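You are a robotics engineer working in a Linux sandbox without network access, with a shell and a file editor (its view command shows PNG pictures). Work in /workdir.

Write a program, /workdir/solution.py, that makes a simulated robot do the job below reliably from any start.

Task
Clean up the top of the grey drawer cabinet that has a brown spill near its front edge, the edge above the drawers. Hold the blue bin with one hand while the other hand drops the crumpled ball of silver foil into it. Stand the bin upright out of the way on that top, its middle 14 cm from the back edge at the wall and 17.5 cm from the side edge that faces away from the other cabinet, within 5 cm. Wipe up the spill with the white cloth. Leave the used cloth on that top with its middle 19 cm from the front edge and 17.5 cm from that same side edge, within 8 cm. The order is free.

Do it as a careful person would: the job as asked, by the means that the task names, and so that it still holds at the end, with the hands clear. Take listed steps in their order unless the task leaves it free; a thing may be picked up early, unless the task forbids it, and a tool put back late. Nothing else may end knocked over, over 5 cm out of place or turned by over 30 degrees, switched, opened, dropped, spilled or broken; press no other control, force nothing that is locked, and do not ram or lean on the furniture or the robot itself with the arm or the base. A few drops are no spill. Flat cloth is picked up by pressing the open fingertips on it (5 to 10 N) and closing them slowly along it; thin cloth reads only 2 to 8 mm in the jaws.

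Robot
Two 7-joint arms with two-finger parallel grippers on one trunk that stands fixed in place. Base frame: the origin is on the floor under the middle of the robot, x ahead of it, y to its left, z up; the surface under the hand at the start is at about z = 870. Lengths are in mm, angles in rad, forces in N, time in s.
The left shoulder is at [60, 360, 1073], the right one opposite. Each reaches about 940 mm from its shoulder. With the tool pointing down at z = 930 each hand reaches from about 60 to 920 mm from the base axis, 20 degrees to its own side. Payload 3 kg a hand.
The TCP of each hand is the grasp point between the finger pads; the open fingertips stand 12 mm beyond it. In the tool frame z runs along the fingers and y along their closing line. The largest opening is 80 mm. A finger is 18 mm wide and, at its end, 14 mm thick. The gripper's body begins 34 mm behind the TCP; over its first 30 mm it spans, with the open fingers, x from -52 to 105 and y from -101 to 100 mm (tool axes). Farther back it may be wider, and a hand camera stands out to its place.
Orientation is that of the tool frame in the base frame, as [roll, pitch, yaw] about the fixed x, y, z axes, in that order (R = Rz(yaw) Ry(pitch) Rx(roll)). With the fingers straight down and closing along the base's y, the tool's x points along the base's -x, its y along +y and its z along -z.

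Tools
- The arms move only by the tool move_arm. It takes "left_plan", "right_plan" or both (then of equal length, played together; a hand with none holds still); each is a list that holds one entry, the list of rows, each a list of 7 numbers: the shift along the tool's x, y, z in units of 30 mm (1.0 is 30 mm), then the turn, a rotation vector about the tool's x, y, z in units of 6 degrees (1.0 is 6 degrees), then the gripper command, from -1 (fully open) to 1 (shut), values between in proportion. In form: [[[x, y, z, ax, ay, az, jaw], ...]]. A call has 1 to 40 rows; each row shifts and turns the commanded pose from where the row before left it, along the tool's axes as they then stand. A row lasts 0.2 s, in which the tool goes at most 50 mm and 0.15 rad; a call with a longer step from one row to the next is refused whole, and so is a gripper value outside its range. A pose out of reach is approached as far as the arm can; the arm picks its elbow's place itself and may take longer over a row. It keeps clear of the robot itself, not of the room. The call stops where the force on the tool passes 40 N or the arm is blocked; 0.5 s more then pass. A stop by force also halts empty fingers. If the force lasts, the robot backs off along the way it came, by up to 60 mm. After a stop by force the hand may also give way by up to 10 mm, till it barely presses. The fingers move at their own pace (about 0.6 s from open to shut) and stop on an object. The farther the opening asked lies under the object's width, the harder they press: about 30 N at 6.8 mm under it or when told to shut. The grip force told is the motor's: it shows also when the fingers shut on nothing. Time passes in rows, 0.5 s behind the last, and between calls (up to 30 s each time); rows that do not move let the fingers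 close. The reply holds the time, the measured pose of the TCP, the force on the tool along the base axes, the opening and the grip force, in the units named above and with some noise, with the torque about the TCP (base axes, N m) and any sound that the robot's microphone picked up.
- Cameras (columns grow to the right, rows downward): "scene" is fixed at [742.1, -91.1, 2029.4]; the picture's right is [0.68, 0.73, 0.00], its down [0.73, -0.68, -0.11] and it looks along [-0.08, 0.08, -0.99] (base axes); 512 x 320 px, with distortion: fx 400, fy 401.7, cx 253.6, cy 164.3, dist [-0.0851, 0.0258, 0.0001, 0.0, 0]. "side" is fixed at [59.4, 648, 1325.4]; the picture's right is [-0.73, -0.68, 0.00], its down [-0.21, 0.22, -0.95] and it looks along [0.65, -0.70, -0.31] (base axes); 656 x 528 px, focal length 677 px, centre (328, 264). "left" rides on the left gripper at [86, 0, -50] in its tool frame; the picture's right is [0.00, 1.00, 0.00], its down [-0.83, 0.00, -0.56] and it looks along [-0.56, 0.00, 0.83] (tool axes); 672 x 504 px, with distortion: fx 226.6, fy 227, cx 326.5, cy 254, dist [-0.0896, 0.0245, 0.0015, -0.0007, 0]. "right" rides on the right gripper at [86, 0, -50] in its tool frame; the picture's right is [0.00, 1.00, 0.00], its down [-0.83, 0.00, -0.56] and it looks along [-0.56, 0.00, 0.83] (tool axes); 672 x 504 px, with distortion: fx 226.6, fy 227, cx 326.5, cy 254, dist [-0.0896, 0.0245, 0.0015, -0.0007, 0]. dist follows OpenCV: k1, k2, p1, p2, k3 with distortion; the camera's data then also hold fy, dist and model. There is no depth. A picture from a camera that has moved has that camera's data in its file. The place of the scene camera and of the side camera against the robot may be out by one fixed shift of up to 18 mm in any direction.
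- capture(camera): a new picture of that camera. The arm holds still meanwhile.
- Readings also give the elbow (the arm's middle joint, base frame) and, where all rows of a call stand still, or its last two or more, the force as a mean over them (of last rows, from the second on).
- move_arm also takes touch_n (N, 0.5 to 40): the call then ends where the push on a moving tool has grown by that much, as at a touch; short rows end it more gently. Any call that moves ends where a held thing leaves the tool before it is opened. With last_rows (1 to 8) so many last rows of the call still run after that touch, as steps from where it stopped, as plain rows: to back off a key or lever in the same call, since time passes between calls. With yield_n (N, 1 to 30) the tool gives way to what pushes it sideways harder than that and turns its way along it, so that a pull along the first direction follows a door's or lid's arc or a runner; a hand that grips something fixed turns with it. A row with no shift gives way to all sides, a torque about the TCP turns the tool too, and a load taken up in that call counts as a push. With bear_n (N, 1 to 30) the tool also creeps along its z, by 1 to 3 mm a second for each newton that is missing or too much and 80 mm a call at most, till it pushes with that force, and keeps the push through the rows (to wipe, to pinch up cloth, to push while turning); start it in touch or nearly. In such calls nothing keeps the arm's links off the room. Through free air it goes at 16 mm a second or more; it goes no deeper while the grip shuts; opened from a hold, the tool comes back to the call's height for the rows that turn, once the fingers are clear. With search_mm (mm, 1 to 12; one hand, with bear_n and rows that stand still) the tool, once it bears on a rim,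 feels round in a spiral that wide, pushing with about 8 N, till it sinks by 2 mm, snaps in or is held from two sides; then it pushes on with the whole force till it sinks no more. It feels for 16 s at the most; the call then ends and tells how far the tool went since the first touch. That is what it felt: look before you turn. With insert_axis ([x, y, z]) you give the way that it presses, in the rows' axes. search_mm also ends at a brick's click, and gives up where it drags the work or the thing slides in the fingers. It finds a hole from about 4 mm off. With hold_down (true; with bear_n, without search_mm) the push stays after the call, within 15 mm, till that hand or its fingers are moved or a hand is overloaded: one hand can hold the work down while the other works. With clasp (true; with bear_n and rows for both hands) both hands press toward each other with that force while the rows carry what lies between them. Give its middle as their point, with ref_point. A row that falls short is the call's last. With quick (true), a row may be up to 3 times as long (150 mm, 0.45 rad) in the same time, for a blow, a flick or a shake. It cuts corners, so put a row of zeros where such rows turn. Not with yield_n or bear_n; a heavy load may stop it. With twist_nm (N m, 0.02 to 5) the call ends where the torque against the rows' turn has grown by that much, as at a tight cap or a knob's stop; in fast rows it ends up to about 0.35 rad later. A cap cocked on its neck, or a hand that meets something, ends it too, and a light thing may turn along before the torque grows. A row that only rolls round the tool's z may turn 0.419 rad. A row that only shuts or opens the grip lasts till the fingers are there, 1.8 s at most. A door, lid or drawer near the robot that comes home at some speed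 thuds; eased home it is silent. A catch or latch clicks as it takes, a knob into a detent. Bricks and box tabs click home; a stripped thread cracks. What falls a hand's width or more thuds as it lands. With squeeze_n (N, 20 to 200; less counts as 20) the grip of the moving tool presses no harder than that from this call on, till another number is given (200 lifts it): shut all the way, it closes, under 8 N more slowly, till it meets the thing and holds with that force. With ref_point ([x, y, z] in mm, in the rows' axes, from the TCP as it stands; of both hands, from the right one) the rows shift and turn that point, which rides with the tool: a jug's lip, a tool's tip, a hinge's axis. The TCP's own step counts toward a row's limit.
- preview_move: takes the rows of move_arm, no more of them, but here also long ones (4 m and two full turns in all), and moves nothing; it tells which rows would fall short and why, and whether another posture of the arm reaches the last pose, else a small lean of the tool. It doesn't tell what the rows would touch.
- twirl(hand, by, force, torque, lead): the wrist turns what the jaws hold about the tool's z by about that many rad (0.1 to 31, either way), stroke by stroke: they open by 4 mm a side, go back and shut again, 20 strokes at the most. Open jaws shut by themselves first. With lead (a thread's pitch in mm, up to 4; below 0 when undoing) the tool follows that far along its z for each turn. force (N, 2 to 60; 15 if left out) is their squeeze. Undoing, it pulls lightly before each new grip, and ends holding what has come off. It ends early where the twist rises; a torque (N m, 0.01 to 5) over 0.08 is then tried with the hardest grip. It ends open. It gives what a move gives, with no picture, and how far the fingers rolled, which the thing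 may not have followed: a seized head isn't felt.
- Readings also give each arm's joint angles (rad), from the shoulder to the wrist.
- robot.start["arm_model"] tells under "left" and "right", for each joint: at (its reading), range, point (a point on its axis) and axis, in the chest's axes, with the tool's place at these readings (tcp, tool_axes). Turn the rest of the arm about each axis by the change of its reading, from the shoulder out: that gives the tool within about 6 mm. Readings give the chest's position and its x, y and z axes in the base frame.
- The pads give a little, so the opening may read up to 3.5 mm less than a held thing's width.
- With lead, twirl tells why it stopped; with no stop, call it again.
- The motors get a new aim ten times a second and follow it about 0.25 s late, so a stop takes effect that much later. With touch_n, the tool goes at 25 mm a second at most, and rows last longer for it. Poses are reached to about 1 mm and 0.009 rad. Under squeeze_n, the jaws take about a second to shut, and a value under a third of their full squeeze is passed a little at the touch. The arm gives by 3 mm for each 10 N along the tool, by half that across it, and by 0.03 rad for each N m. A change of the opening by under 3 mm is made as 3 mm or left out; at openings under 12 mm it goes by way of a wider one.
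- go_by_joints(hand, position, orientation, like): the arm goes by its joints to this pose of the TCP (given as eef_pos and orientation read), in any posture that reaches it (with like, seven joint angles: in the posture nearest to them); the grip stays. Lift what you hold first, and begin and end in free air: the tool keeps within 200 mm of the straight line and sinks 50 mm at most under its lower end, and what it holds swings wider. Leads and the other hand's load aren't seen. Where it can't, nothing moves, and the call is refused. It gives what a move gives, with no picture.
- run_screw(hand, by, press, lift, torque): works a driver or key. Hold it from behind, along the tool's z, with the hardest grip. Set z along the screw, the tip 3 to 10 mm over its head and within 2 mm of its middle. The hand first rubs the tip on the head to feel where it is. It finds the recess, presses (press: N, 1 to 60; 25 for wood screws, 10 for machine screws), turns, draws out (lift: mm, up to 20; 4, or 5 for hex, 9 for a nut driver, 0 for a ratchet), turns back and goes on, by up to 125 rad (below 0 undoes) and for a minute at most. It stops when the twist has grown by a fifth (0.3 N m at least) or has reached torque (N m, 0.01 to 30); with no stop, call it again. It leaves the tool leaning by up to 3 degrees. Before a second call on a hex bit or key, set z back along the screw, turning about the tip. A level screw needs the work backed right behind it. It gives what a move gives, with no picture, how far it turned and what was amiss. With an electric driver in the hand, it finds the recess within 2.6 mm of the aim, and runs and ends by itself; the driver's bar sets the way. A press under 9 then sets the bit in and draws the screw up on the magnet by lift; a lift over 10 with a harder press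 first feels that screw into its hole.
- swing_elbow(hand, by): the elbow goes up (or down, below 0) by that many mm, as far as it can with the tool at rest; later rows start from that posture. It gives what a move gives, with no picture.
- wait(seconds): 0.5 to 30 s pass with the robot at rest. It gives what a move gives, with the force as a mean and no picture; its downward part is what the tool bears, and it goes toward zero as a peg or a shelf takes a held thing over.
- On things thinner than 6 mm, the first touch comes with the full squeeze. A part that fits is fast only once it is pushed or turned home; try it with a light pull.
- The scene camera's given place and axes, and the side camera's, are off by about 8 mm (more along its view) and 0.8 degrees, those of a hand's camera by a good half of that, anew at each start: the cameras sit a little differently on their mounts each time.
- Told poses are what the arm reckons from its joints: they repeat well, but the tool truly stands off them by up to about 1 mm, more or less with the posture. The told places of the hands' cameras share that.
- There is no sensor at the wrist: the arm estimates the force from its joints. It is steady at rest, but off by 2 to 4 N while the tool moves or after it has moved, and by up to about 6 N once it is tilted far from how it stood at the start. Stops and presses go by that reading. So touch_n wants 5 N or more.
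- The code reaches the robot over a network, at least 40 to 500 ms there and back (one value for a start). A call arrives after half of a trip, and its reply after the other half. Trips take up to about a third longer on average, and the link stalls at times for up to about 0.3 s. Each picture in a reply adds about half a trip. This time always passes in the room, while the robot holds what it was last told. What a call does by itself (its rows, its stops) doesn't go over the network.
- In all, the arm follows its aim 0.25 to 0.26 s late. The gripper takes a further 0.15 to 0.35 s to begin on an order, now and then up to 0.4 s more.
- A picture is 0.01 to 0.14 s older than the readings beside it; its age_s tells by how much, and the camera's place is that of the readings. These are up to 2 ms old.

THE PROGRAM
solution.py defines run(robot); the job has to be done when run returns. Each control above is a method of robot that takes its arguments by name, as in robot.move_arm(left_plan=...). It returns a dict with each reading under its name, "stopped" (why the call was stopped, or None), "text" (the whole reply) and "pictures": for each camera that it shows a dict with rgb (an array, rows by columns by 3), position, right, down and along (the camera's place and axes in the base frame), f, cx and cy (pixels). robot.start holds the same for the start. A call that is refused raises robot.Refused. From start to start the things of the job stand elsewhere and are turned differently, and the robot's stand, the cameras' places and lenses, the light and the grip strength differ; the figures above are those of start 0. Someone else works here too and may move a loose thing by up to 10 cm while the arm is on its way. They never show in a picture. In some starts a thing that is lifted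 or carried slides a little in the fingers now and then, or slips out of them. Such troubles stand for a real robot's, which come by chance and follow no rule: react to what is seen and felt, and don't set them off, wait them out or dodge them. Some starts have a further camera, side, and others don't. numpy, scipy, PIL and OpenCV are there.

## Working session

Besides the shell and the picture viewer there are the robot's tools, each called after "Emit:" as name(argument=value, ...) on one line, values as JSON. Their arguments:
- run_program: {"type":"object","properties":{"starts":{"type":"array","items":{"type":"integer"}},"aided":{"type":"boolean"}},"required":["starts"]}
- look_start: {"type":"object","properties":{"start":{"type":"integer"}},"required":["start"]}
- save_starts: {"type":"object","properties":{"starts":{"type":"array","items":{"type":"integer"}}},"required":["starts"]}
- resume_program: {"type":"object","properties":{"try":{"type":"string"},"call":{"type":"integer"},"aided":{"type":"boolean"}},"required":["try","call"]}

Start 0 reads:
time: 0.0
left_eef_pos: [629.1, 280.0, 1281.0]
left_orientation: [3.141, 0.0, -3.142]
left_force: [0.0, 0.0, 0.0]
left_wrist_torque: [0.0, 0.0, 0.0]
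left_grip_width: 79.9
left_gripper_force: 0.0
left_joint angles: [0.068, 0.084, 0.077, 1.422, -0.007, 1.635, 0.143]
left_elbow: [168.1, 345.9, 1381.0]
right_eef_pos: [556.5, -217.5, 1237.9]
right_orientation: [-3.142, 0.0, -3.141]
right_force: [0.0, 0.0, 0.0]
right_wrist_torque: [0.0, 0.0, 0.0]
right_grip_width: 79.9
right_gripper_force: 0.0
right_joint angles: [0.173, -0.138, 0.098, 1.798, 0.014, 1.48, 0.269]
right_elbow: [95.9, -346.0, 1397.0]
chest position: [-0.1, -0.1, 1072.9]
chest axes: [[1.0, 0.0, 0.0], [0.0, 1.0, 0.0], [0.0, 0.0, 1.0]]
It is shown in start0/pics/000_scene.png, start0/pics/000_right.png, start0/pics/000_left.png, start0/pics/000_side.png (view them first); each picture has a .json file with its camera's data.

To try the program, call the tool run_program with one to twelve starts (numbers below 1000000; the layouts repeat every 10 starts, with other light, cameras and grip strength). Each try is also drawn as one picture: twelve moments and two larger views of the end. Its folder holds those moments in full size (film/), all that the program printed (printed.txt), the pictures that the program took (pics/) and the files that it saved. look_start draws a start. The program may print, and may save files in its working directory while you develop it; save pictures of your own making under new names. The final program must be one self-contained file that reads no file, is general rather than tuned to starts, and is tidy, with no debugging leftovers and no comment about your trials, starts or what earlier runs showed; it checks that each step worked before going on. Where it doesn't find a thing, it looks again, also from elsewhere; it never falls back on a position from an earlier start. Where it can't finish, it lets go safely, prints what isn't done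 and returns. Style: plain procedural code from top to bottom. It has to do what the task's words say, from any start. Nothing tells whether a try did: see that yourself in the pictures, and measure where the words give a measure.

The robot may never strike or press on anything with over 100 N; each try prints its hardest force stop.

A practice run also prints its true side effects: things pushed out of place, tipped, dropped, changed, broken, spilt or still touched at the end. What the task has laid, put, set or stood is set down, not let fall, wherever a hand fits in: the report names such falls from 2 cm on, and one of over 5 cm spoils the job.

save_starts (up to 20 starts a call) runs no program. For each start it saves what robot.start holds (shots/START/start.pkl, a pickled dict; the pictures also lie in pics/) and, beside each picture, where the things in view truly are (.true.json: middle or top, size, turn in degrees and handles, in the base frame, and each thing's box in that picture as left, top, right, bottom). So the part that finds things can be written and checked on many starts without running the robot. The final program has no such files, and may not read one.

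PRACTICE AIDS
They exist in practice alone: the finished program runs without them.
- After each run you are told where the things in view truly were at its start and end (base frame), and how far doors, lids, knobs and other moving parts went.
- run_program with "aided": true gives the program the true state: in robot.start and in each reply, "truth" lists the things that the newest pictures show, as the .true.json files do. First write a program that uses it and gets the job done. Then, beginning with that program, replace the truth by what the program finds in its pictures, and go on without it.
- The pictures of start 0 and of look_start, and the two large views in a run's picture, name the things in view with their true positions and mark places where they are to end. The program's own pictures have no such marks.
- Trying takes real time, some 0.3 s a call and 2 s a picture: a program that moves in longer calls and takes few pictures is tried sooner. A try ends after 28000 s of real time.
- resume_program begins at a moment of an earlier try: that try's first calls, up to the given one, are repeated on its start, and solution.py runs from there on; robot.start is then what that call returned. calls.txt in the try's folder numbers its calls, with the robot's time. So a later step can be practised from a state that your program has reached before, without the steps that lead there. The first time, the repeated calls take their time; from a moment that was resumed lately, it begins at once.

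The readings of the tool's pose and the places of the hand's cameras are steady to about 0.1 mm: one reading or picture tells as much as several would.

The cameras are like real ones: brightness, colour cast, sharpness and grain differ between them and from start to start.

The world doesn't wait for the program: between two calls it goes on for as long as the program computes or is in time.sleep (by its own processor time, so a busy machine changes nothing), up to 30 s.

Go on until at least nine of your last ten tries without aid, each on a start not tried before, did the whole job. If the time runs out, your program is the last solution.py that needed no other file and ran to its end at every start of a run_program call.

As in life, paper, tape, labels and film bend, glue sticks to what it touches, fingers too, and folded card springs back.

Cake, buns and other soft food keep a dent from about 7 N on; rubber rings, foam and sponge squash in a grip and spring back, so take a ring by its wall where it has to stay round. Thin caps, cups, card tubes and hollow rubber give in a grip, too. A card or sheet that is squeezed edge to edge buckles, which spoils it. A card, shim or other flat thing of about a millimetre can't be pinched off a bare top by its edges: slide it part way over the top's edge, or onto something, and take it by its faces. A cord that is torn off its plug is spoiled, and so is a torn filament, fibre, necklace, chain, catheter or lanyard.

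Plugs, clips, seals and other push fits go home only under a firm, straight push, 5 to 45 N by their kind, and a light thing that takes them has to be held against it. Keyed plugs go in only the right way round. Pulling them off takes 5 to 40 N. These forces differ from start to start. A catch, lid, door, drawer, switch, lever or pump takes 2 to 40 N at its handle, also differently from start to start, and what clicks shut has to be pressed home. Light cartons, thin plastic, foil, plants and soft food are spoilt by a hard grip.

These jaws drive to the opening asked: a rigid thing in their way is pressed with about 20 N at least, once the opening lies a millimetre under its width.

```bash
cd /workdir; ls -laR . | head -50; cat start0/pics/*.json; nproc; free -g; python3 -c "import cv2, numpy, scipy; print(cv2.__version__, numpy.__version__, scipy.__version__)"; pip list 2>/dev/null
```

```text
.:
total 16
drwxr-xr-x  4 agent agent 4096 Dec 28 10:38 .
drwxr-xr-x 22 root  root  4096 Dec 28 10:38 ..
drwxr-xr-x  2 agent agent 4096 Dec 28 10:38 pics
drwxr-xr-x  3 agent agent 4096 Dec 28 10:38 start0

./pics:
total 8
drwxr-xr-x 2 agent agent 4096 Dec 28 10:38 .
drwxr-xr-x 4 agent agent 4096 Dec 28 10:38 ..

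./start0:
total 12
drwxr-xr-x 3 agent agent 4096 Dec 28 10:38 .
drwxr-xr-x 4 agent agent 4096 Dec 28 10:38 ..
drwxr-xr-x 2 agent agent 4096 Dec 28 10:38 pics

./start0/pics:
total 1584
drwxr-xr-x 2 agent agent   4096 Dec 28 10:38 .
drwxr-xr-x 3 agent agent   4096 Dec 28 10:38 ..
-rw-r--r-- 1 agent agent    273 Jan  1  1970 000_left.json
-rw-r--r-- 1 agent agent 430321 Jan  1  1970 000_left.png
-rw-r--r-- 1 agent agent    275 Jan  1  1970 000_right.json
-rw-r--r-- 1 agent agent 502316 Jan  1  1970 000_right.png
-rw-r--r-- 1 agent agent    270 Jan  1  1970 000_scene.json
-rw-r--r-- 1 agent agent 220387 Jan  1  1970 000_scene.png
-rw-r--r-- 1 agent agent    195 Jan  1  1970 000_side.json
-rw-r--r-- 1 agent agent 434335 Jan  1  1970 000_side.png
{"position": [542.5, 280.3, 1331.0], "right": [-0.0003, 1.0, -0.0013], "down": [0.8269, 0.001, 0.5624], "along": [0.5624, -0.0009, -0.8269], "f": 226.6, "cx": 326.5, "cy": 254.0, "fy": 227.0, "dist": [-0.0896, 0.0245, 0.0015, -0.0007, 0], "model": "radial", "age_s": 0.026}{"position": [469.6, -217.7, 1288.2], "right": [-0.0012, 1.0, -0.0011], "down": [0.8269, 0.0016, 0.5623], "along": [0.5623, -0.0002, -0.8269], "f": 226.6, "cx": 326.5, "cy": 254.0, "fy": 227.0, "dist": [-0.0896, 0.0245, 0.0015, -0.0007, 0], "model": "radial", "age_s": 0.016}{"position": [742.1, -91.1, 2029.4], "right": [0.6829, 0.7305, 0.0], "down": [0.7258, -0.6785, -0.1134], "along": [-0.0829, 0.0775, -0.9935], "f": 400.0, "cx": 253.6, "cy": 164.3, "fy": 401.7, "dist": [-0.0851, 0.0258, 0.0001, 0.0, 0], "model": "radial", "age_s": 0.056}{"position": [59.4, 648.0, 1325.4], "right": [-0.7348, -0.6783, 0.0], "down": [-0.2076, 0.2249, -0.952], "along": [0.6457, -0.6996, -0.3061], "f": 677.2, "cx": 328.0, "cy": 264.0, "age_s": 0.112}2
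               total        used        free      shared  buff/cache   available
Mem:               3           0           3           0           0           3
Swap:              0           0           0
4.12.0 2.3.5 1.16.1
```

View /workdir/start0/pics/000_scene.png

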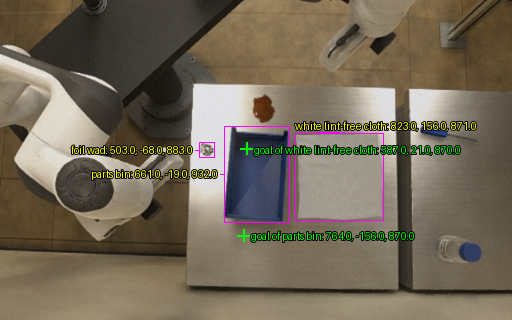

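View /workdir/start0/pics/000_right.png

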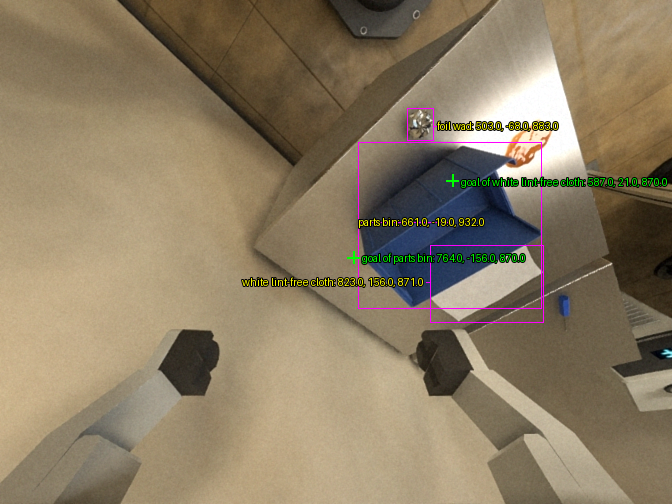

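View /workdir/start0/pics/000_left.png

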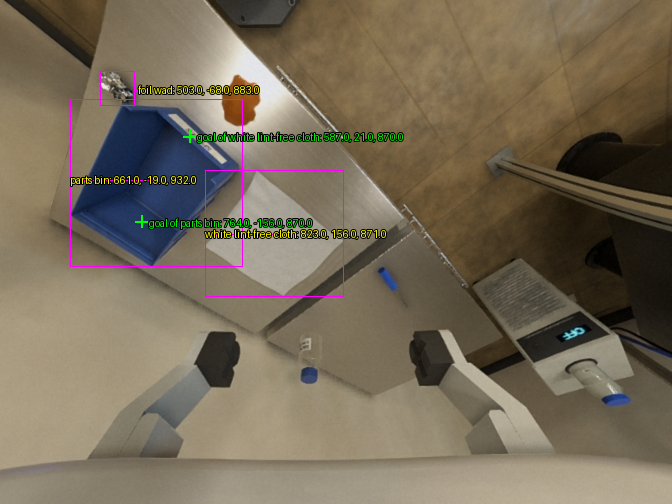

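View /workdir/start0/pics/000_side.png

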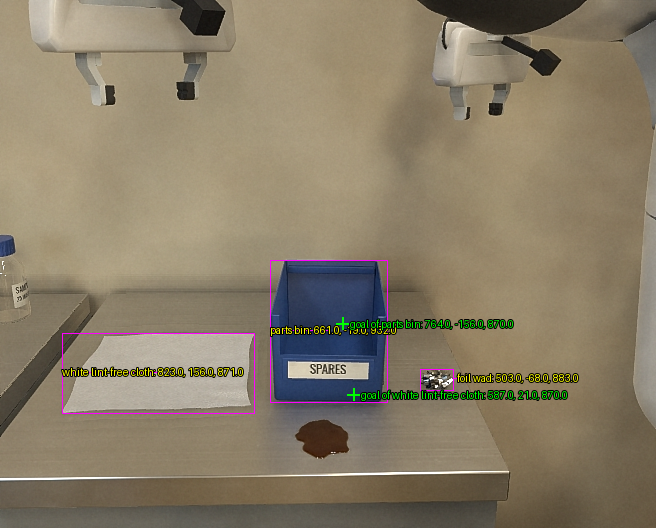

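Emit:
save_starts(starts=[0,1,2,3,4,5,6,7,8,9,10,11,12,13,14,15,16,17,18,19])

```text
shots/0: start.pkl, pics/000_scene.true.json, pics/000_right.true.json, pics/000_left.true.json, pics/000_side.true.json
shots/1: start.pkl, pics/000_scene.true.json, pics/000_right.true.json, pics/000_left.true.json, pics/000_side.true.json
shots/2: start.pkl, pics/000_scene.true.json, pics/000_right.true.json, pics/000_left.true.json, pics/000_side.true.json
shots/3: start.pkl, pics/000_scene.true.json, pics/000_right.true.json, pics/000_left.true.json, pics/000_side.true.json
shots/4: start.pkl, pics/000_scene.true.json, pics/000_right.true.json, pics/000_left.true.json, pics/000_side.true.json
shots/5: start.pkl, pics/000_scene.true.json, pics/000_right.true.json, pics/000_left.true.json, pics/000_side.true.json
shots/6: start.pkl, pics/000_scene.true.json, pics/000_right.true.json, pics/000_left.true.json, pics/000_side.true.json
shots/7: start.pkl, pics/000_scene.true.json, pics/000_right.true.json, pics/000_left.true.json, pics/000_side.true.json
shots/8: start.pkl, pics/000_scene.true.json, pics/000_right.true.json, pics/000_left.true.json, pics/000_side.true.json
shots/9: start.pkl, pics/000_scene.true.json, pics/000_right.true.json, pics/000_left.true.json, pics/000_side.true.json
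shots/10: start.pkl, pics/000_scene.true.json, pics/000_right.true.json, pics/000_left.true.json, pics/000_side.true.json
shots/11: start.pkl, pics/000_scene.true.json, pics/000_right.true.json, pics/000_left.true.json, pics/000_side.true.json
shots/12: start.pkl, pics/000_scene.true.json, pics/000_right.true.json, pics/000_left.true.json, pics/000_side.true.json
shots/13: start.pkl, pics/000_scene.true.json, pics/000_right.true.json, pics/000_left.true.json, pics/000_side.true.json
shots/14: start.pkl, pics/000_scene.true.json, pics/000_right.true.json, pics/000_left.true.json, pics/000_side.true.json
shots/15: start.pkl, pics/000_scene.true.json, pics/000_right.true.json, pics/000_left.true.json, pics/000_side.true.json
shots/16: start.pkl, pics/000_scene.true.json, pics/000_right.true.json, pics/000_left.true.json, pics/000_side.true.json
shots/17: start.pkl, pics/000_scene.true.json, pics/000_right.true.json, pics/000_left.true.json, pics/000_side.true.json
shots/18: start.pkl, pics/000_scene.true.json, pics/000_right.true.json, pics/000_left.true.json, pics/000_side.true.json
shots/19: start.pkl, pics/000_scene.true.json, pics/000_right.true.json, pics/000_left.true.json, pics/000_side.true.json
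```

```bash
cd /workdir; ls shots/0 shots/0/pics; cat shots/0/pics/000_scene.true.json; echo; cat shots/0/pics/000_left.true.json; echo; python3 -c "
import pickle, numpy as np
d=pickle.load(open('shots/0/start.pkl','rb'))
for k,v in d.items():
    if k=='pictures':
        for c,p in v.items(): print(c,{a:(b if a!='rgb' else b.shape) for a,b in p.items()})
    else: print(k,v)
"
```

```text
shots/0:
pics
start.pkl

shots/0/pics:
000_left.json
000_left.png
000_left.true.json
000_right.json
000_right.png
000_right.true.json
000_scene.json
000_scene.png
000_scene.true.json
000_side.json
000_side.png
000_side.true.json
{"time_s": 0.0, "things": [{"name": "parts bin", "centre": [661.0, -19.0, 932.0], "size": [150.0, 235.0, 125.0], "yaw": -138.0, "tilt": 0, "foot_top_z": [870.0, 995.0], "handles": [[585.0, 66.0, 935.0]], "box": [224, 126, 289, 222]}, {"name": "foil wad", "centre": [503.0, -68.0, 883.0], "size": [46.0, 38.0, 28.0], "yaw": 17.0, "tilt": 15, "foot_top_z": [862.0, 904.0], "box": [199, 142, 214, 157]}, {"name": "tool cabinet worktop", "top": [748.0, 44.0, 870.0], "size": [592.0, 560.0], "yaw": -135.0}, {"name": "white lint-free cloth", "centre": [823.0, 156.0, 871.0], "corners": [[989.0, 163.0, 871.0], [811.0, 324.0, 871.0], [648.0, 145.0, 873.0], [825.0, -15.0, 871.0]], "top_z": 873.0, "own_corners": [[648.0, 145.0, 873.0], [825.0, -15.0, 871.0], [989.0, 163.0, 871.0], [811.0, 324.0, 871.0]], "lies_open": 1.0, "box": [295, 133, 383, 220]}]}
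{"time_s": 0.0, "things": [{"name": "parts bin", "centre": [661.0, -19.0, 932.0], "size": [150.0, 235.0, 125.0], "yaw": -138.0, "tilt": 0, "foot_top_z": [870.0, 995.0], "handles": [[585.0, 66.0, 935.0]], "box": [70, 99, 242, 266]}, {"name": "foil wad", "centre": [503.0, -68.0, 883.0], "size": [46.0, 38.0, 28.0], "yaw": 17.0, "tilt": 15, "foot_top_z": [862.0, 904.0], "box": [100, 71, 134, 105]}, {"name": "tool cabinet worktop", "top": [748.0, 44.0, 870.0], "size": [592.0, 560.0], "yaw": -135.0}, {"name": "white lint-free cloth", "centre": [823.0, 156.0, 871.0], "corners": [[989.0, 163.0, 871.0], [811.0, 324.0, 871.0], [648.0, 145.0, 873.0], [825.0, -15.0, 871.0]], "top_z": 873.0, "own_corners": [[648.0, 145.0, 873.0], [825.0, -15.0, 871.0], [989.0, 163.0, 871.0], [811.0, 324.0, 871.0]], "lies_open": 1.0, "box": [205, 170, 343, 296]}]}
stopped None
text time: 0.0
left_eef_pos: [629.1, 280.0, 1281.0]
left_orientation: [3.141, 0.0, -3.142]
left_force: [0.0, 0.0, 0.0]
left_wrist_torque: [0.0, 0.0, 0.0]
left_grip_width: 79.9
left_gripper_force: 0.0
left_joint angles: [0.068, 0.084, 0.077, 1.422, -0.007, 1.635, 0.143]
left_elbow: [168.1, 345.9, 1381.0]
right_eef_pos: [556.5, -217.5, 1237.9]
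right_orientation: [-3.142, 0.0, -3.141]
right_force: [0.0, 0.0, 0.0]
right_wrist_torque: [0.0, 0.0, 0.0]
right_grip_width: 79.9
right_gripper_force: 0.0
right_joint angles: [0.173, -0.138, 0.098, 1.798, 0.014, 1.48, 0.269]
right_elbow: [95.9, -346.0, 1397.0]
chest position: [-0.1, -0.1, 1072.9]
chest axes: [[1.0, 0.0, 0.0], [0.0, 1.0, 0.0], [0.0, 0.0, 1.0]]
time 0.0
left_eef_pos [629.1, 280.0, 1281.0]
left_orientation [3.141, 0.0, -3.142]
left_force [0.0, 0.0, 0.0]
left_wrist_torque [0.0, 0.0, 0.0]
left_grip_width 79.9
left_gripper_force 0.0
left_joint angles [0.068, 0.084, 0.077, 1.422, -0.007, 1.635, 0.143]
left_elbow [168.1, 345.9, 1381.0]
right_eef_pos [556.5, -217.5, 1237.9]
right_orientation [-3.142, 0.0, -3.141]
right_force [0.0, 0.0, 0.0]
right_wrist_torque [0.0, 0.0, 0.0]
right_grip_width 79.9
right_gripper_force 0.0
right_joint angles [0.173, -0.138, 0.098, 1.798, 0.014, 1.48, 0.269]
right_elbow [95.9, -346.0, 1397.0]
chest position [-0.1, -0.1, 1072.9]
chest axes [[1.0, 0.0, 0.0], [0.0, 1.0, 0.0], [0.0, 0.0, 1.0]]
scene {'position': array([ 742.1,  -91.1, 2029.4]), 'right': array([0.6829, 0.7305, 0.    ]), 'down': array([ 0.7258, -0.6785, -0.1134]), 'along': array([-0.0829,  0.0775, -0.9935]), 'f': 400.0, 'cx': 253.6, 'cy': 164.3, 'fy': 401.7, 'dist': array([-0.0851,  0.0258,  0.0001,  0.    ,  0.    ]), 'model': 'radial', 'age_s': 0.056, 'rgb': (320, 512, 3)}
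right {'position': array([ 469.6, -217.7, 1288.2]), 'right': array([-0.0012,  1.    , -0.0011]), 'down': array([0.8269, 0.0016, 0.5623]), 'along': array([ 5.623e-01, -2.000e-04, -8.269e-01]), 'f': 226.6, 'cx': 326.5, 'cy': 254.0, 'fy': 227.0, 'dist': array([-0.0896,  0.0245,  0.0015, -0.0007,  0.    ]), 'model': 'radial', 'age_s': 0.016, 'rgb': (504, 672, 3)}
left {'position': array([ 542.5,  280.3, 1331. ]), 'right': array([-3.0e-04,  1.0e+00, -1.3e-03]), 'down': array([0.8269, 0.001 , 0.5624]), 'along': array([ 0.5624, -0.0009, -0.8269]), 'f': 226.6, 'cx': 326.5, 'cy': 254.0, 'fy': 227.0, 'dist': array([-0.0896,  0.0245,  0.0015, -0.0007,  0.    ]), 'model': 'radial', 'age_s': 0.026, 'rgb': (504, 672, 3)}
side {'position': array([  59.4,  648. , 1325.4]), 'right': array([-0.7348, -0.6783,  0.    ]), 'down': array([-0.2076,  0.2249, -0.952 ]), 'along': array([ 0.6457, -0.6996, -0.3061]), 'f': 677.2, 'cx': 328.0, 'cy': 264.0, 'age_s': 0.112, 'rgb': (528, 656, 3)}
arm_model {'left': {'at': [0.06789, 0.0843, 0.07627, 1.42244, -0.00628, 1.63485, 0.14364], 'range': [[-2.86234, 2.86234], [-1.72788, 1.72788], [-2.86234, 2.86234], [0.10472, 3.03687], [-2.86234, 2.86234], [-0.57596, 3.12414], [-3.64774, 2.07694]], 'point': [[60.0, 360.0, 0.0], [60.0, 360.0, 0.0], [86.5, 358.2, 314.9], [167.9, 346.4, 308.0], [542.0, 292.9, 415.0], [542.0, 292.9, 415.0], [629.1, 280.3, 308.0]], 'axis': [[0.0, 0.0, -1.0], [0.0679, 0.9977, 0.0], [-0.084, 0.0057, -0.9965], [0.1434, 0.9896, -0.0064], [-0.9877, 0.1427, -0.0643], [0.143, 0.9897, -0.0001], [-0.0004, 0.0001, 1.0]], 'slides': [False, False, False, False, False, False, False], 'tcp': [629.2, 280.2, 208.0], 'tool_axes': [[-1.0, -0.0001, -0.0004], [-0.0001, 1.0, -0.0001], [0.0004, -0.0001, -1.0]]}, 'right': {'at': [0.17349, -0.13771, 0.09756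, 1.79804, 0.01361, 1.48039, 0.26808], 'range': [[-2.86234, 2.86234], [-1.72788, 1.72788], [-2.86234, 2.86234], [0.10472, 3.03687], [-2.86234, 2.86234], [-0.57596, 3.12414], [-3.64774, 2.07694]], 'point': [[60.0, -360.0, 0.0], [60.0, -360.0, 0.0], [17.3, -367.5, 313.0], [96.0, -345.5, 324.3], [471.5, -240.9, 371.9], [471.5, -240.9, 371.9], [556.4, -217.5, 264.9]], 'axis': [[0.0, 0.0, 1.0], [-0.1726, 0.985, 0.0], [-0.1352, -0.0237, 0.9905], [-0.2668, 0.9637, -0.0134], [0.9602, 0.2646, -0.0899], [-0.2657, 0.9641, 0.0002], [0.0003, 0.0003, -1.0]], 'slides': [False, False, False, False, False, False, False], 'tcp': [556.5, -217.5, 164.9], 'tool_axes': [[-1.0, -0.0008, -0.0003], [-0.0008, 1.0, 0.0003], [0.0003, 0.0003, -1.0]]}}
```

```bash
cd /workdir; mkdir -p view; python3 -c "
from PIL import Image, ImageDraw
import pickle
for name,rng in (('a',range(0,10)),('b',range(10,20))):
    ims=[Image.fromarray(pickle.load(open(f'shots/{i}/start.pkl','rb'))['pictures']['scene']['rgb']) for i in rng]
    print([im.size for im in ims])
    W=max(im.size[0] for im in ims);H=max(im.size[1] for im in ims)
    M=Image.new('RGB',(W*3,H*4))
    for k,im in enumerate(ims):
        ImageDraw.Draw(im).text((5,5),str(rng[k]),fill=(255,0,0))
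        M.paste(im,((k%3)*W,(k//3)*H))
    M.save(f'view/scene_{name}.png')
"
```

```text
[(512, 320), (512, 320), (512, 320), (512, 320), (512, 320), (512, 320), (512, 320), (512, 320), (512, 320), (512, 320)]
[(512, 320), (512, 320), (512, 320), (512, 320), (512, 320), (512, 320), (512, 320), (512, 320), (512, 320), (512, 320)]
```

View /workdir/view/scene_a.png

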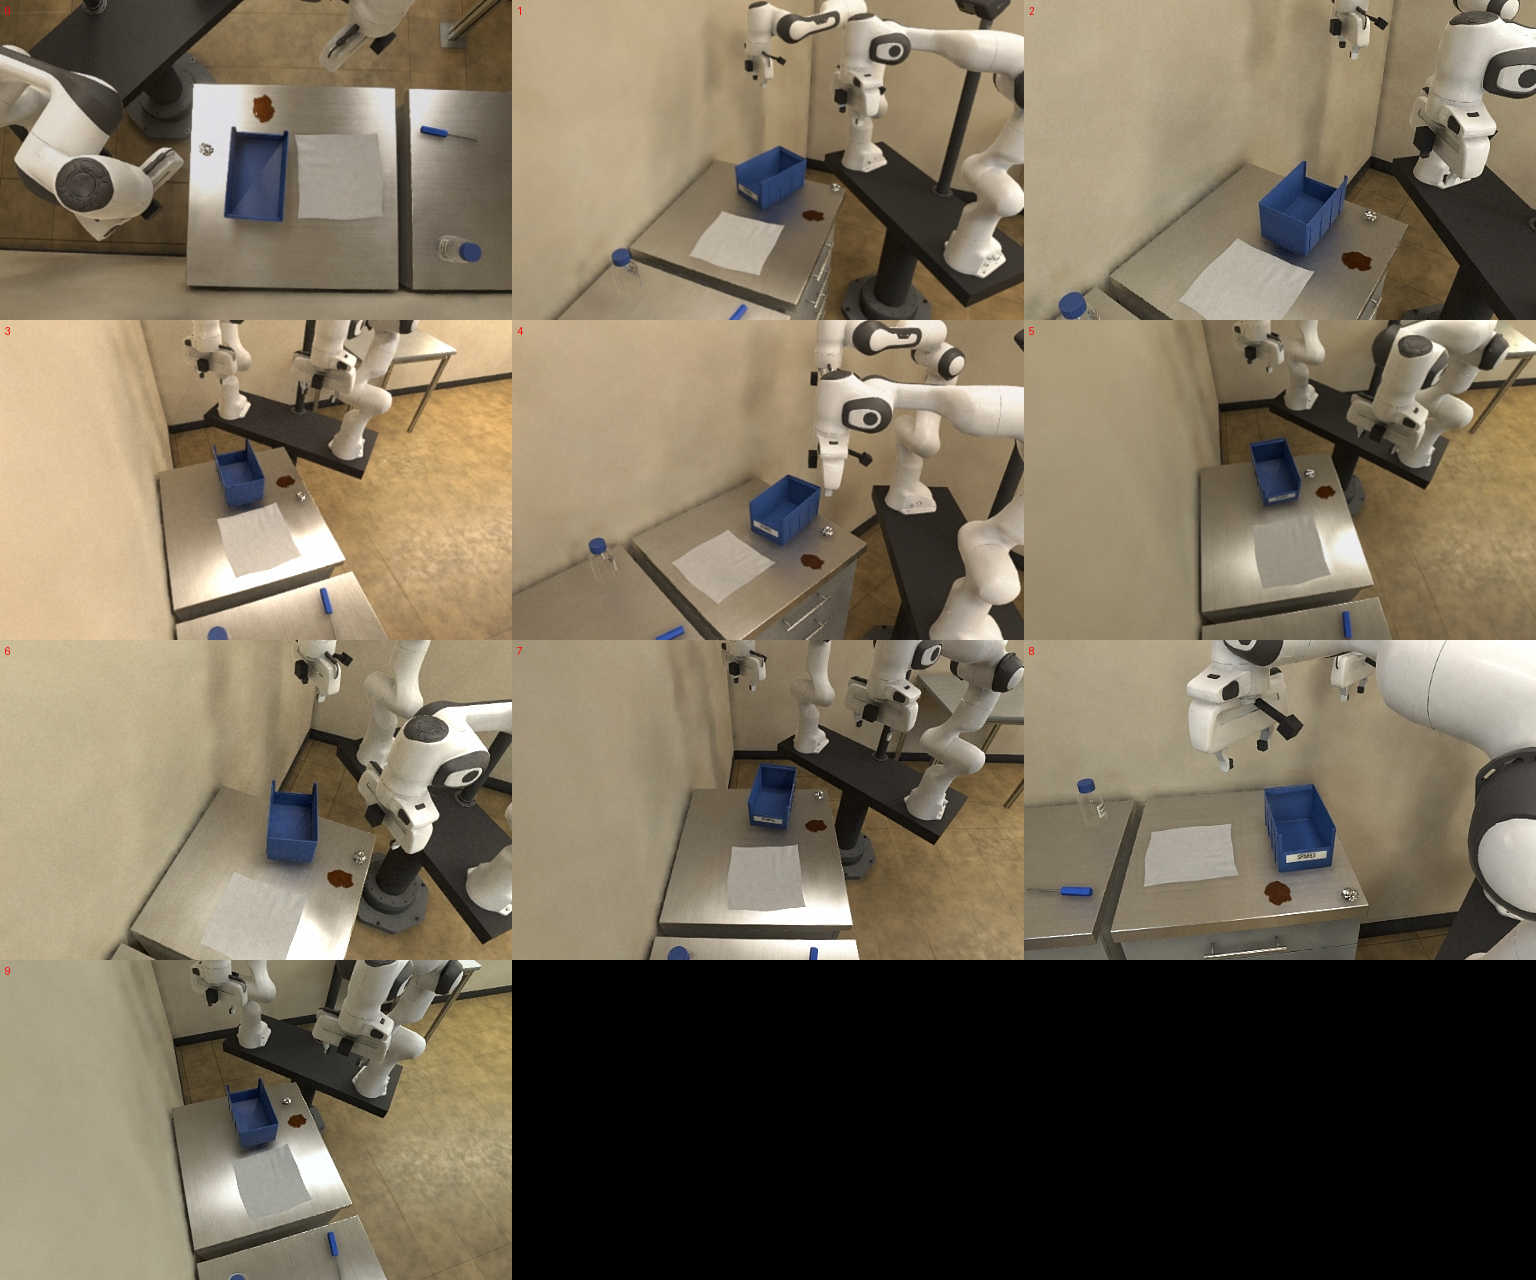

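View /workdir/view/scene_b.png

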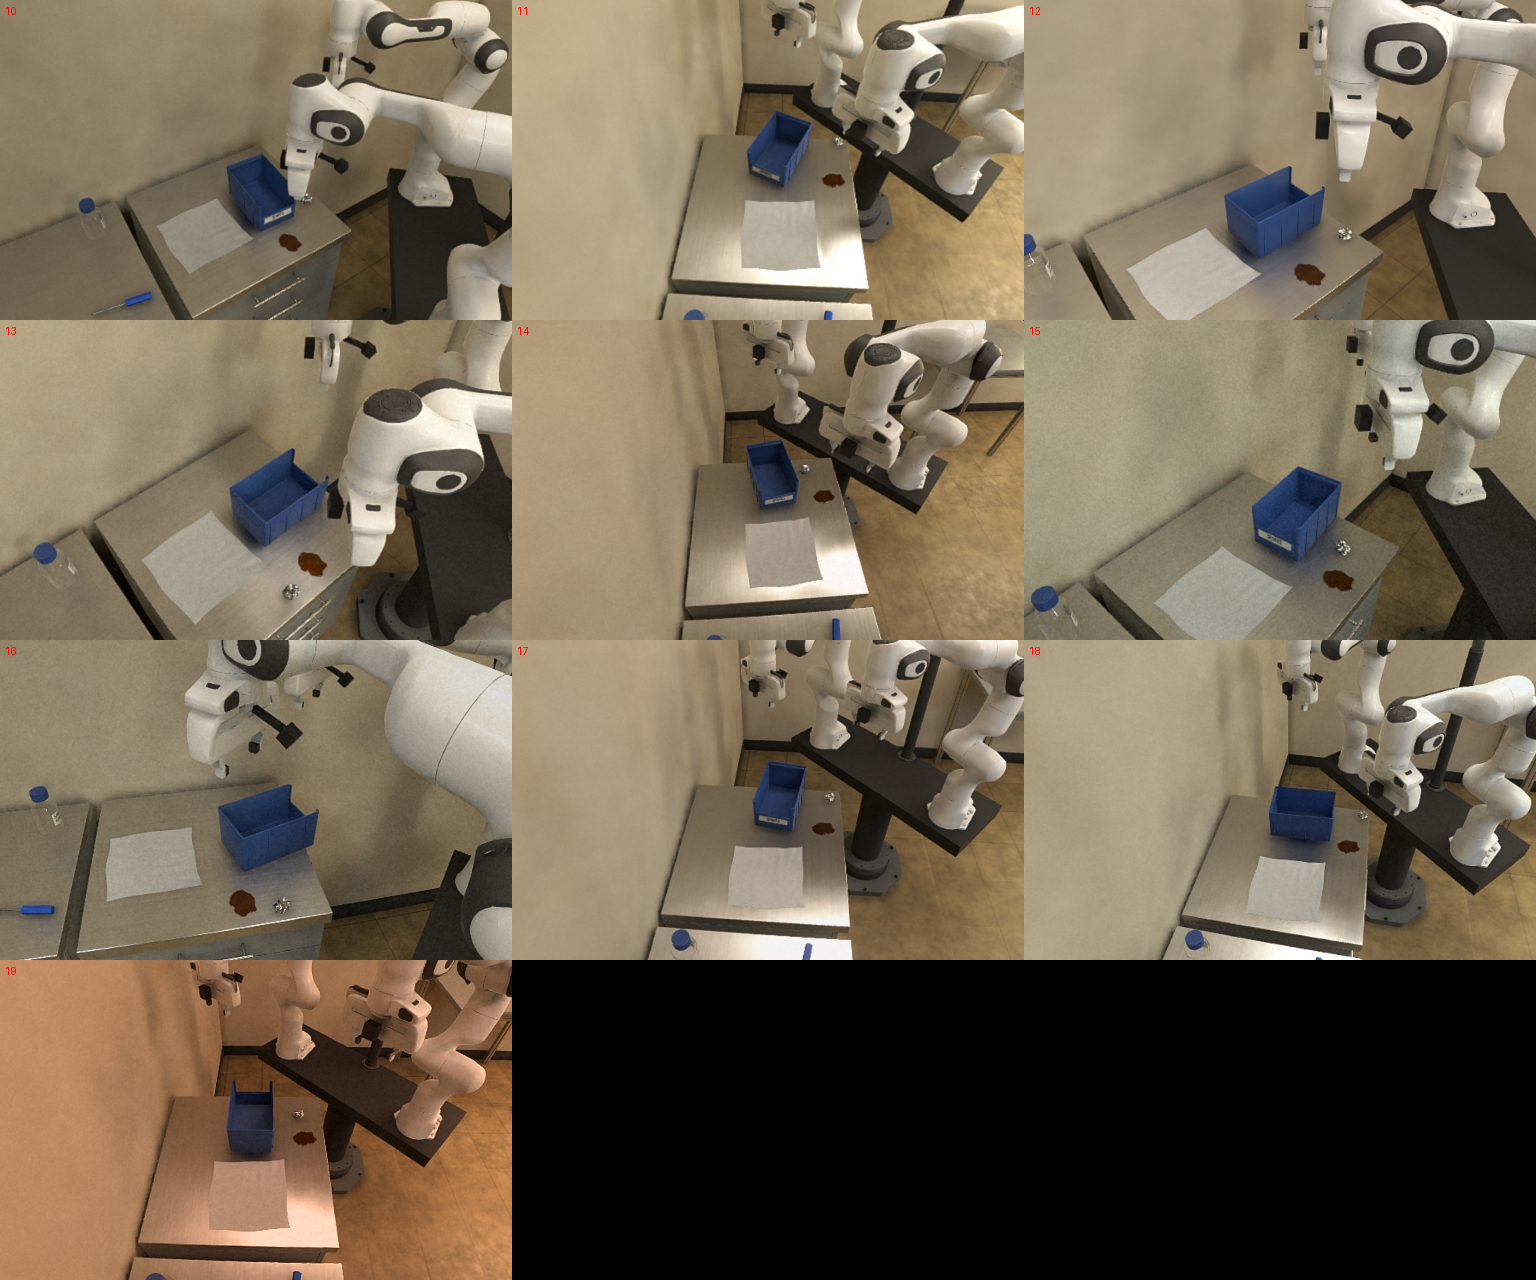

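```bash
cd /workdir; python3 -c "
import json,pickle,numpy as np
for i in range(20):
    d=pickle.load(open(f'shots/{i}/start.pkl','rb'))
    t={}
    for c in d['pictures']:
        for th in json.load(open(f'shots/{i}/pics/000_{c}.true.json'))['things']: t[th['name']]=th
    print(i,list(d['pictures']), d['left_eef_pos'], d['right_eef_pos'], d['chest position'], d['pictures']['scene']['position'], d['pictures']['scene']['f'])
    for n,th in t.items():
        print('   ',n,{k:v for k,v in th.items() if k in ('centre','top','size','yaw','corners','handles')})
"
```

```text
0 ['scene', 'right', 'left', 'side'] [629.1, 280.0, 1281.0] [556.5, -217.5, 1237.9] [-0.1, -0.1, 1072.9] [ 742.1  -91.1 2029.4] 400.0
    parts bin {'centre': [661.0, -19.0, 932.0], 'size': [150.0, 235.0, 125.0], 'yaw': -138.0, 'handles': [[585.0, 66.0, 935.0]]}
    foil wad {'centre': [503.0, -68.0, 883.0], 'size': [46.0, 38.0, 28.0], 'yaw': 17.0}
    tool cabinet worktop {'top': [748.0, 44.0, 870.0], 'size': [592.0, 560.0], 'yaw': -135.0}
    white lint-free cloth {'centre': [823.0, 156.0, 871.0], 'corners': [[989.0, 163.0, 871.0], [811.0, 324.0, 871.0], [648.0, 145.0, 873.0], [825.0, -15.0, 871.0]]}
1 ['scene', 'right', 'left', 'side'] [467.4, 130.4, 1283.2] [576.3, -340.0, 1244.7] [0.0, 0.1, 1073.0] [1102.1 1029.7 1784. ] 400.0
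    parts bin {'centre': [610.0, -140.0, 932.0], 'size': [150.0, 235.0, 125.0], 'yaw': 111.0, 'handles': [[716.0, -99.0, 935.0]]}
    foil wad {'centre': [377.0, -46.0, 883.0], 'size': [46.0, 38.0, 28.0], 'yaw': -120.0}
    tool cabinet worktop {'top': [748.0, -27.0, 870.0], 'size': [592.0, 560.0], 'yaw': -135.0}
    white lint-free cloth {'centre': [823.0, 85.0, 871.0], 'corners': [[989.0, 93.0, 871.0], [811.0, 253.0, 871.0], [648.0, 75.0, 873.0], [825.0, -85.0, 871.0]]}
2 ['scene', 'right', 'left', 'side'] [476.8, 189.9, 1227.8] [491.1, -293.2, 1296.9] [0.0, -0.1, 1072.9] [ 911.5  742.8 1654.5] 397.0
    parts bin {'centre': [665.0, -71.0, 932.0], 'size': [150.0, 235.0, 125.0], 'yaw': -45.0, 'handles': [[584.0, -152.0, 935.0]]}
    foil wad {'centre': [471.0, -47.0, 883.0], 'size': [46.0, 38.0, 28.0], 'yaw': -140.0}
    tool cabinet worktop {'top': [783.0, 8.0, 870.0], 'size': [592.0, 560.0], 'yaw': -135.0}
    white lint-free cloth {'centre': [858.0, 120.0, 871.0], 'corners': [[1024.0, 128.0, 871.0], [847.0, 288.0, 871.0], [684.0, 110.0, 873.0], [860.0, -50.0, 871.0]]}
3 ['scene', 'right', 'left', 'side'] [456.0, 252.9, 1253.9] [519.0, -127.3, 1243.3] [0.1, 0.2, 1073.0] [1288.   452.8 1748.9] 278.8
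    parts bin {'centre': [629.0, 35.0, 932.0], 'size': [150.0, 235.0, 125.0], 'yaw': -45.0, 'handles': [[548.0, -46.0, 935.0]]}
    foil wad {'centre': [584.0, 294.0, 883.0], 'size': [46.0, 38.0, 28.0], 'yaw': 36.0}
    tool cabinet worktop {'top': [748.0, 115.0, 870.0], 'size': [592.0, 560.0], 'yaw': -135.0}
    white lint-free cloth {'centre': [823.0, 227.0, 871.0], 'corners': [[989.0, 234.0, 871.0], [811.0, 394.0, 871.0], [648.0, 216.0, 873.0], [825.0, 56.0, 871.0]]}
4 ['scene', 'right', 'left', 'side'] [480.2, 240.5, 1230.5] [461.7, -151.5, 1308.4] [0.0, 0.2, 1072.9] [ 582.4 1137.9 1800.2] 400.0
    parts bin {'centre': [584.0, -30.0, 932.0], 'size': [150.0, 235.0, 125.0], 'yaw': 145.0, 'handles': [[650.0, 64.0, 935.0]]}
    foil wad {'centre': [439.0, 32.0, 883.0], 'size': [46.0, 38.0, 28.0], 'yaw': -4.0}
    tool cabinet worktop {'top': [713.0, 79.0, 870.0], 'size': [592.0, 560.0], 'yaw': -135.0}
    white lint-free cloth {'centre': [787.0, 191.0, 871.0], 'corners': [[953.0, 199.0, 871.0], [776.0, 359.0, 871.0], [613.0, 181.0, 873.0], [790.0, 21.0, 871.0]]}
5 ['scene', 'right', 'left', 'side'] [623.5, 252.6, 1260.9] [513.0, -259.2, 1253.5] [0.1, -0.1, 1073.0] [1244.1  352.7 1838.8] 280.7
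    parts bin {'centre': [678.0, -68.0, 932.0], 'size': [150.0, 235.0, 125.0], 'yaw': 140.0, 'handles': [[751.0, 20.0, 935.0]]}
    foil wad {'centre': [570.0, 34.0, 883.0], 'size': [46.0, 38.0, 28.0], 'yaw': 133.0}
    tool cabinet worktop {'top': [819.0, 44.0, 870.0], 'size': [592.0, 560.0], 'yaw': -135.0}
    white lint-free cloth {'centre': [893.0, 156.0, 871.0], 'corners': [[1059.0, 164.0, 871.0], [882.0, 324.0, 871.0], [719.0, 146.0, 873.0], [896.0, -14.0, 871.0]]}
6 ['scene', 'right', 'left', 'side'] [558.2, 226.4, 1211.6] [530.8, -192.1, 1313.5] [0.1, -0.1, 1073.0] [1005.3  575.6 1874.1] 361.6
    parts bin {'centre': [632.0, -48.0, 932.0], 'size': [150.0, 235.0, 125.0], 'yaw': -27.0, 'handles': [[579.0, -150.0, 935.0]]}
    foil wad {'centre': [475.0, 131.0, 883.0], 'size': [46.0, 38.0, 28.0], 'yaw': 59.0}
    tool cabinet worktop {'top': [783.0, 79.0, 870.0], 'size': [592.0, 560.0], 'yaw': -135.0}
    white lint-free cloth {'centre': [858.0, 191.0, 871.0], 'corners': [[1024.0, 199.0, 871.0], [847.0, 359.0, 871.0], [684.0, 181.0, 873.0], [860.0, 21.0, 871.0]]}
7 ['scene', 'right', 'left', 'side'] [531.3, 223.7, 1299.3] [565.7, -292.5, 1285.6] [-0.0, -0.3, 1073.1] [1262.2  545.4 1736. ] 301.7
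    parts bin {'centre': [646.0, -52.0, 932.0], 'size': [150.0, 235.0, 125.0], 'yaw': 125.0, 'handles': [[740.0, 14.0, 935.0]]}
    foil wad {'centre': [469.0, 39.0, 883.0], 'size': [46.0, 38.0, 28.0], 'yaw': -171.0}
    tool cabinet worktop {'top': [819.0, 44.0, 870.0], 'size': [592.0, 560.0], 'yaw': -135.0}
    white lint-free cloth {'centre': [893.0, 156.0, 871.0], 'corners': [[1059.0, 164.0, 871.0], [882.0, 324.0, 871.0], [719.0, 146.0, 873.0], [896.0, -14.0, 871.0]]}
8 ['scene', 'right', 'left', 'side'] [511.2, 240.8, 1289.0] [590.8, -293.1, 1251.3] [-0.0, 0.1, 1073.2] [  92.5  704.4 1575.7] 400.0
    parts bin {'centre': [606.0, -53.0, 932.0], 'size': [150.0, 235.0, 125.0], 'yaw': -133.0, 'handles': [[522.0, 25.0, 935.0]]}
    foil wad {'centre': [382.0, 45.0, 883.0], 'size': [46.0, 38.0, 28.0], 'yaw': -108.0}
    tool cabinet worktop {'top': [748.0, 44.0, 870.0], 'size': [592.0, 560.0], 'yaw': -135.0}
    white lint-free cloth {'centre': [823.0, 156.0, 871.0], 'corners': [[989.0, 164.0, 871.0], [811.0, 324.0, 871.0], [648.0, 146.0, 873.0], [825.0, -14.0, 871.0]]}
9 ['scene', 'right', 'left', 'side'] [556.1, 222.7, 1309.7] [495.5, -234.8, 1272.8] [0.1, 0.0, 1073.0] [1193.9  274.8 1860. ] 278.7
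    parts bin {'centre': [629.0, -35.0, 932.0], 'size': [150.0, 235.0, 125.0], 'yaw': -45.0, 'handles': [[548.0, -116.0, 935.0]]}
    foil wad {'centre': [470.0, 48.0, 883.0], 'size': [46.0, 38.0, 28.0], 'yaw': -67.0}
    tool cabinet worktop {'top': [748.0, 44.0, 870.0], 'size': [592.0, 560.0], 'yaw': -135.0}
    white lint-free cloth {'centre': [823.0, 156.0, 871.0], 'corners': [[989.0, 164.0, 871.0], [811.0, 324.0, 871.0], [648.0, 146.0, 873.0], [825.0, -14.0, 871.0]]}
10 ['scene', 'right', 'left', 'side'] [503.1, 234.0, 1232.8] [445.3, -193.3, 1287.9] [0.0, 0.2, 1073.0] [ 429.1  980.2 1904.9] 400.0
    parts bin {'centre': [661.0, -19.0, 932.0], 'size': [150.0, 235.0, 125.0], 'yaw': -138.0, 'handles': [[585.0, 66.0, 935.0]]}
    foil wad {'centre': [503.0, -68.0, 883.0], 'size': [46.0, 38.0, 28.0], 'yaw': 17.0}
    tool cabinet worktop {'top': [748.0, 44.0, 870.0], 'size': [592.0, 560.0], 'yaw': -135.0}
    white lint-free cloth {'centre': [823.0, 156.0, 871.0], 'corners': [[989.0, 164.0, 871.0], [811.0, 324.0, 871.0], [648.0, 146.0, 873.0], [825.0, -14.0, 871.0]]}
11 ['scene', 'right', 'left', 'side'] [615.4, 155.9, 1209.0] [501.0, -244.3, 1288.0] [-0.1, -0.2, 1073.0] [1183.2  413.2 1797.5] 318.5
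    parts bin {'centre': [610.0, -140.0, 932.0], 'size': [150.0, 235.0, 125.0], 'yaw': 111.0, 'handles': [[716.0, -99.0, 935.0]]}
    foil wad {'centre': [377.0, -46.0, 883.0], 'size': [46.0, 38.0, 28.0], 'yaw': -120.0}
    tool cabinet worktop {'top': [748.0, -27.0, 870.0], 'size': [592.0, 560.0], 'yaw': -135.0}
    white lint-free cloth {'centre': [823.0, 85.0, 871.0], 'corners': [[989.0, 93.0, 871.0], [811.0, 253.0, 871.0], [648.0, 75.0, 873.0], [825.0, -85.0, 871.0]]}
12 ['scene', 'right', 'left', 'side'] [524.5, 184.0, 1255.6] [566.9, -266.2, 1283.4] [0.0, 0.2, 1073.1] [ 601.6  791.3 1612.5] 397.8
    parts bin {'centre': [665.0, -71.0, 932.0], 'size': [150.0, 235.0, 125.0], 'yaw': -45.0, 'handles': [[584.0, -152.0, 935.0]]}
    foil wad {'centre': [471.0, -47.0, 883.0], 'size': [46.0, 38.0, 28.0], 'yaw': -140.0}
    tool cabinet worktop {'top': [783.0, 8.0, 870.0], 'size': [592.0, 560.0], 'yaw': -135.0}
    white lint-free cloth {'centre': [858.0, 120.0, 871.0], 'corners': [[1024.0, 128.0, 871.0], [847.0, 288.0, 871.0], [684.0, 110.0, 873.0], [860.0, -50.0, 871.0]]}
13 ['scene', 'right', 'left', 'side'] [494.8, 316.3, 1224.3] [541.7, -91.7, 1264.3] [-0.1, -0.1, 1073.1] [ 627.3  726.6 1822.4] 400.0
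    parts bin {'centre': [629.0, 35.0, 932.0], 'size': [150.0, 235.0, 125.0], 'yaw': -45.0, 'handles': [[548.0, -46.0, 935.0]]}
    foil wad {'centre': [584.0, 294.0, 883.0], 'size': [46.0, 38.0, 28.0], 'yaw': 36.0}
    tool cabinet worktop {'top': [748.0, 115.0, 870.0], 'size': [592.0, 560.0], 'yaw': -135.0}
    white lint-free cloth {'centre': [823.0, 227.0, 871.0], 'corners': [[989.0, 234.0, 871.0], [811.0, 394.0, 871.0], [648.0, 216.0, 873.0], [825.0, 56.0, 871.0]]}
14 ['scene', 'right', 'left', 'side'] [618.9, 272.7, 1250.2] [459.7, -155.8, 1287.7] [-0.0, -0.2, 1072.9] [1157.   455.  1786.8] 292.4
    parts bin {'centre': [584.0, -30.0, 932.0], 'size': [150.0, 235.0, 125.0], 'yaw': 145.0, 'handles': [[650.0, 64.0, 935.0]]}
    foil wad {'centre': [439.0, 32.0, 883.0], 'size': [46.0, 38.0, 28.0], 'yaw': -4.0}
    tool cabinet worktop {'top': [713.0, 79.0, 870.0], 'size': [592.0, 560.0], 'yaw': -135.0}
    white lint-free cloth {'centre': [787.0, 191.0, 871.0], 'corners': [[953.0, 199.0, 871.0], [776.0, 359.0, 871.0], [613.0, 181.0, 873.0], [790.0, 21.0, 871.0]]}
15 ['scene', 'right', 'left', 'side'] [567.1, 173.5, 1283.0] [479.5, -249.8, 1278.6] [-0.1, 0.1, 1073.0] [ 825.9  771.3 1675.9] 400.0
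    parts bin {'centre': [678.0, -68.0, 932.0], 'size': [150.0, 235.0, 125.0], 'yaw': 140.0, 'handles': [[751.0, 20.0, 935.0]]}
    foil wad {'centre': [570.0, 34.0, 883.0], 'size': [46.0, 38.0, 28.0], 'yaw': 133.0}
    tool cabinet worktop {'top': [819.0, 44.0, 870.0], 'size': [592.0, 560.0], 'yaw': -135.0}
    white lint-free cloth {'centre': [893.0, 156.0, 871.0], 'corners': [[1059.0, 164.0, 871.0], [882.0, 324.0, 871.0], [719.0, 146.0, 873.0], [896.0, -14.0, 871.0]]}
16 ['scene', 'right', 'left', 'side'] [530.0, 216.8, 1315.8] [609.0, -190.0, 1266.9] [0.0, -0.1, 1073.0] [ 182.7  686.  1652.1] 400.0
    parts bin {'centre': [632.0, -48.0, 932.0], 'size': [150.0, 235.0, 125.0], 'yaw': -27.0, 'handles': [[580.0, -150.0, 935.0]]}
    foil wad {'centre': [475.0, 131.0, 883.0], 'size': [46.0, 38.0, 28.0], 'yaw': 59.0}
    tool cabinet worktop {'top': [783.0, 80.0, 870.0], 'size': [592.0, 560.0], 'yaw': -135.0}
    white lint-free cloth {'centre': [858.0, 192.0, 871.0], 'corners': [[1024.0, 199.0, 871.0], [847.0, 359.0, 871.0], [683.0, 181.0, 873.0], [860.0, 21.0, 871.0]]}
17 ['scene', 'right', 'left', 'side'] [493.3, 170.4, 1277.0] [563.8, -246.1, 1224.8] [0.0, 0.0, 1073.1] [1418.1  747.8 1978.1] 400.0
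    parts bin {'centre': [646.0, -52.0, 932.0], 'size': [150.0, 235.0, 125.0], 'yaw': 125.0, 'handles': [[740.0, 14.0, 935.0]]}
    foil wad {'centre': [469.0, 39.0, 883.0], 'size': [46.0, 38.0, 28.0], 'yaw': -171.0}
    tool cabinet worktop {'top': [819.0, 44.0, 870.0], 'size': [592.0, 560.0], 'yaw': -135.0}
    white lint-free cloth {'centre': [893.0, 156.0, 871.0], 'corners': [[1059.0, 163.0, 871.0], [882.0, 324.0, 871.0], [719.0, 145.0, 873.0], [896.0, -15.0, 871.0]]}
18 ['scene', 'right', 'left', 'side'] [571.6, 278.2, 1224.9] [505.3, -241.2, 1289.2] [0.2, -0.2, 1073.0] [1277.1  814.8 1984.3] 400.0
    parts bin {'centre': [606.0, -53.0, 932.0], 'size': [150.0, 235.0, 125.0], 'yaw': -133.0, 'handles': [[522.0, 25.0, 935.0]]}
    foil wad {'centre': [382.0, 45.0, 883.0], 'size': [46.0, 38.0, 28.0], 'yaw': -108.0}
    tool cabinet worktop {'top': [748.0, 44.0, 870.0], 'size': [592.0, 560.0], 'yaw': -135.0}
    white lint-free cloth {'centre': [823.0, 156.0, 871.0], 'corners': [[989.0, 164.0, 871.0], [811.0, 324.0, 871.0], [648.0, 146.0, 873.0], [825.0, -14.0, 871.0]]}
19 ['scene', 'right', 'left', 'side'] [481.9, 255.7, 1306.0] [566.5, -258.4, 1239.2] [0.0, 0.0, 1073.0] [1136.6  516.9 1781.6] 317.3
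    parts bin {'centre': [629.0, -35.0, 932.0], 'size': [150.0, 235.0, 125.0], 'yaw': -45.0, 'handles': [[548.0, -116.0, 935.0]]}
    foil wad {'centre': [470.0, 48.0, 883.0], 'size': [46.0, 38.0, 28.0], 'yaw': -67.0}
    tool cabinet worktop {'top': [748.0, 44.0, 870.0], 'size': [592.0, 560.0], 'yaw': -135.0}
    white lint-free cloth {'centre': [823.0, 156.0, 871.0], 'corners': [[989.0, 163.0, 871.0], [811.0, 324.0, 871.0], [648.0, 145.0, 873.0], [825.0, -15.0, 871.0]]}
```

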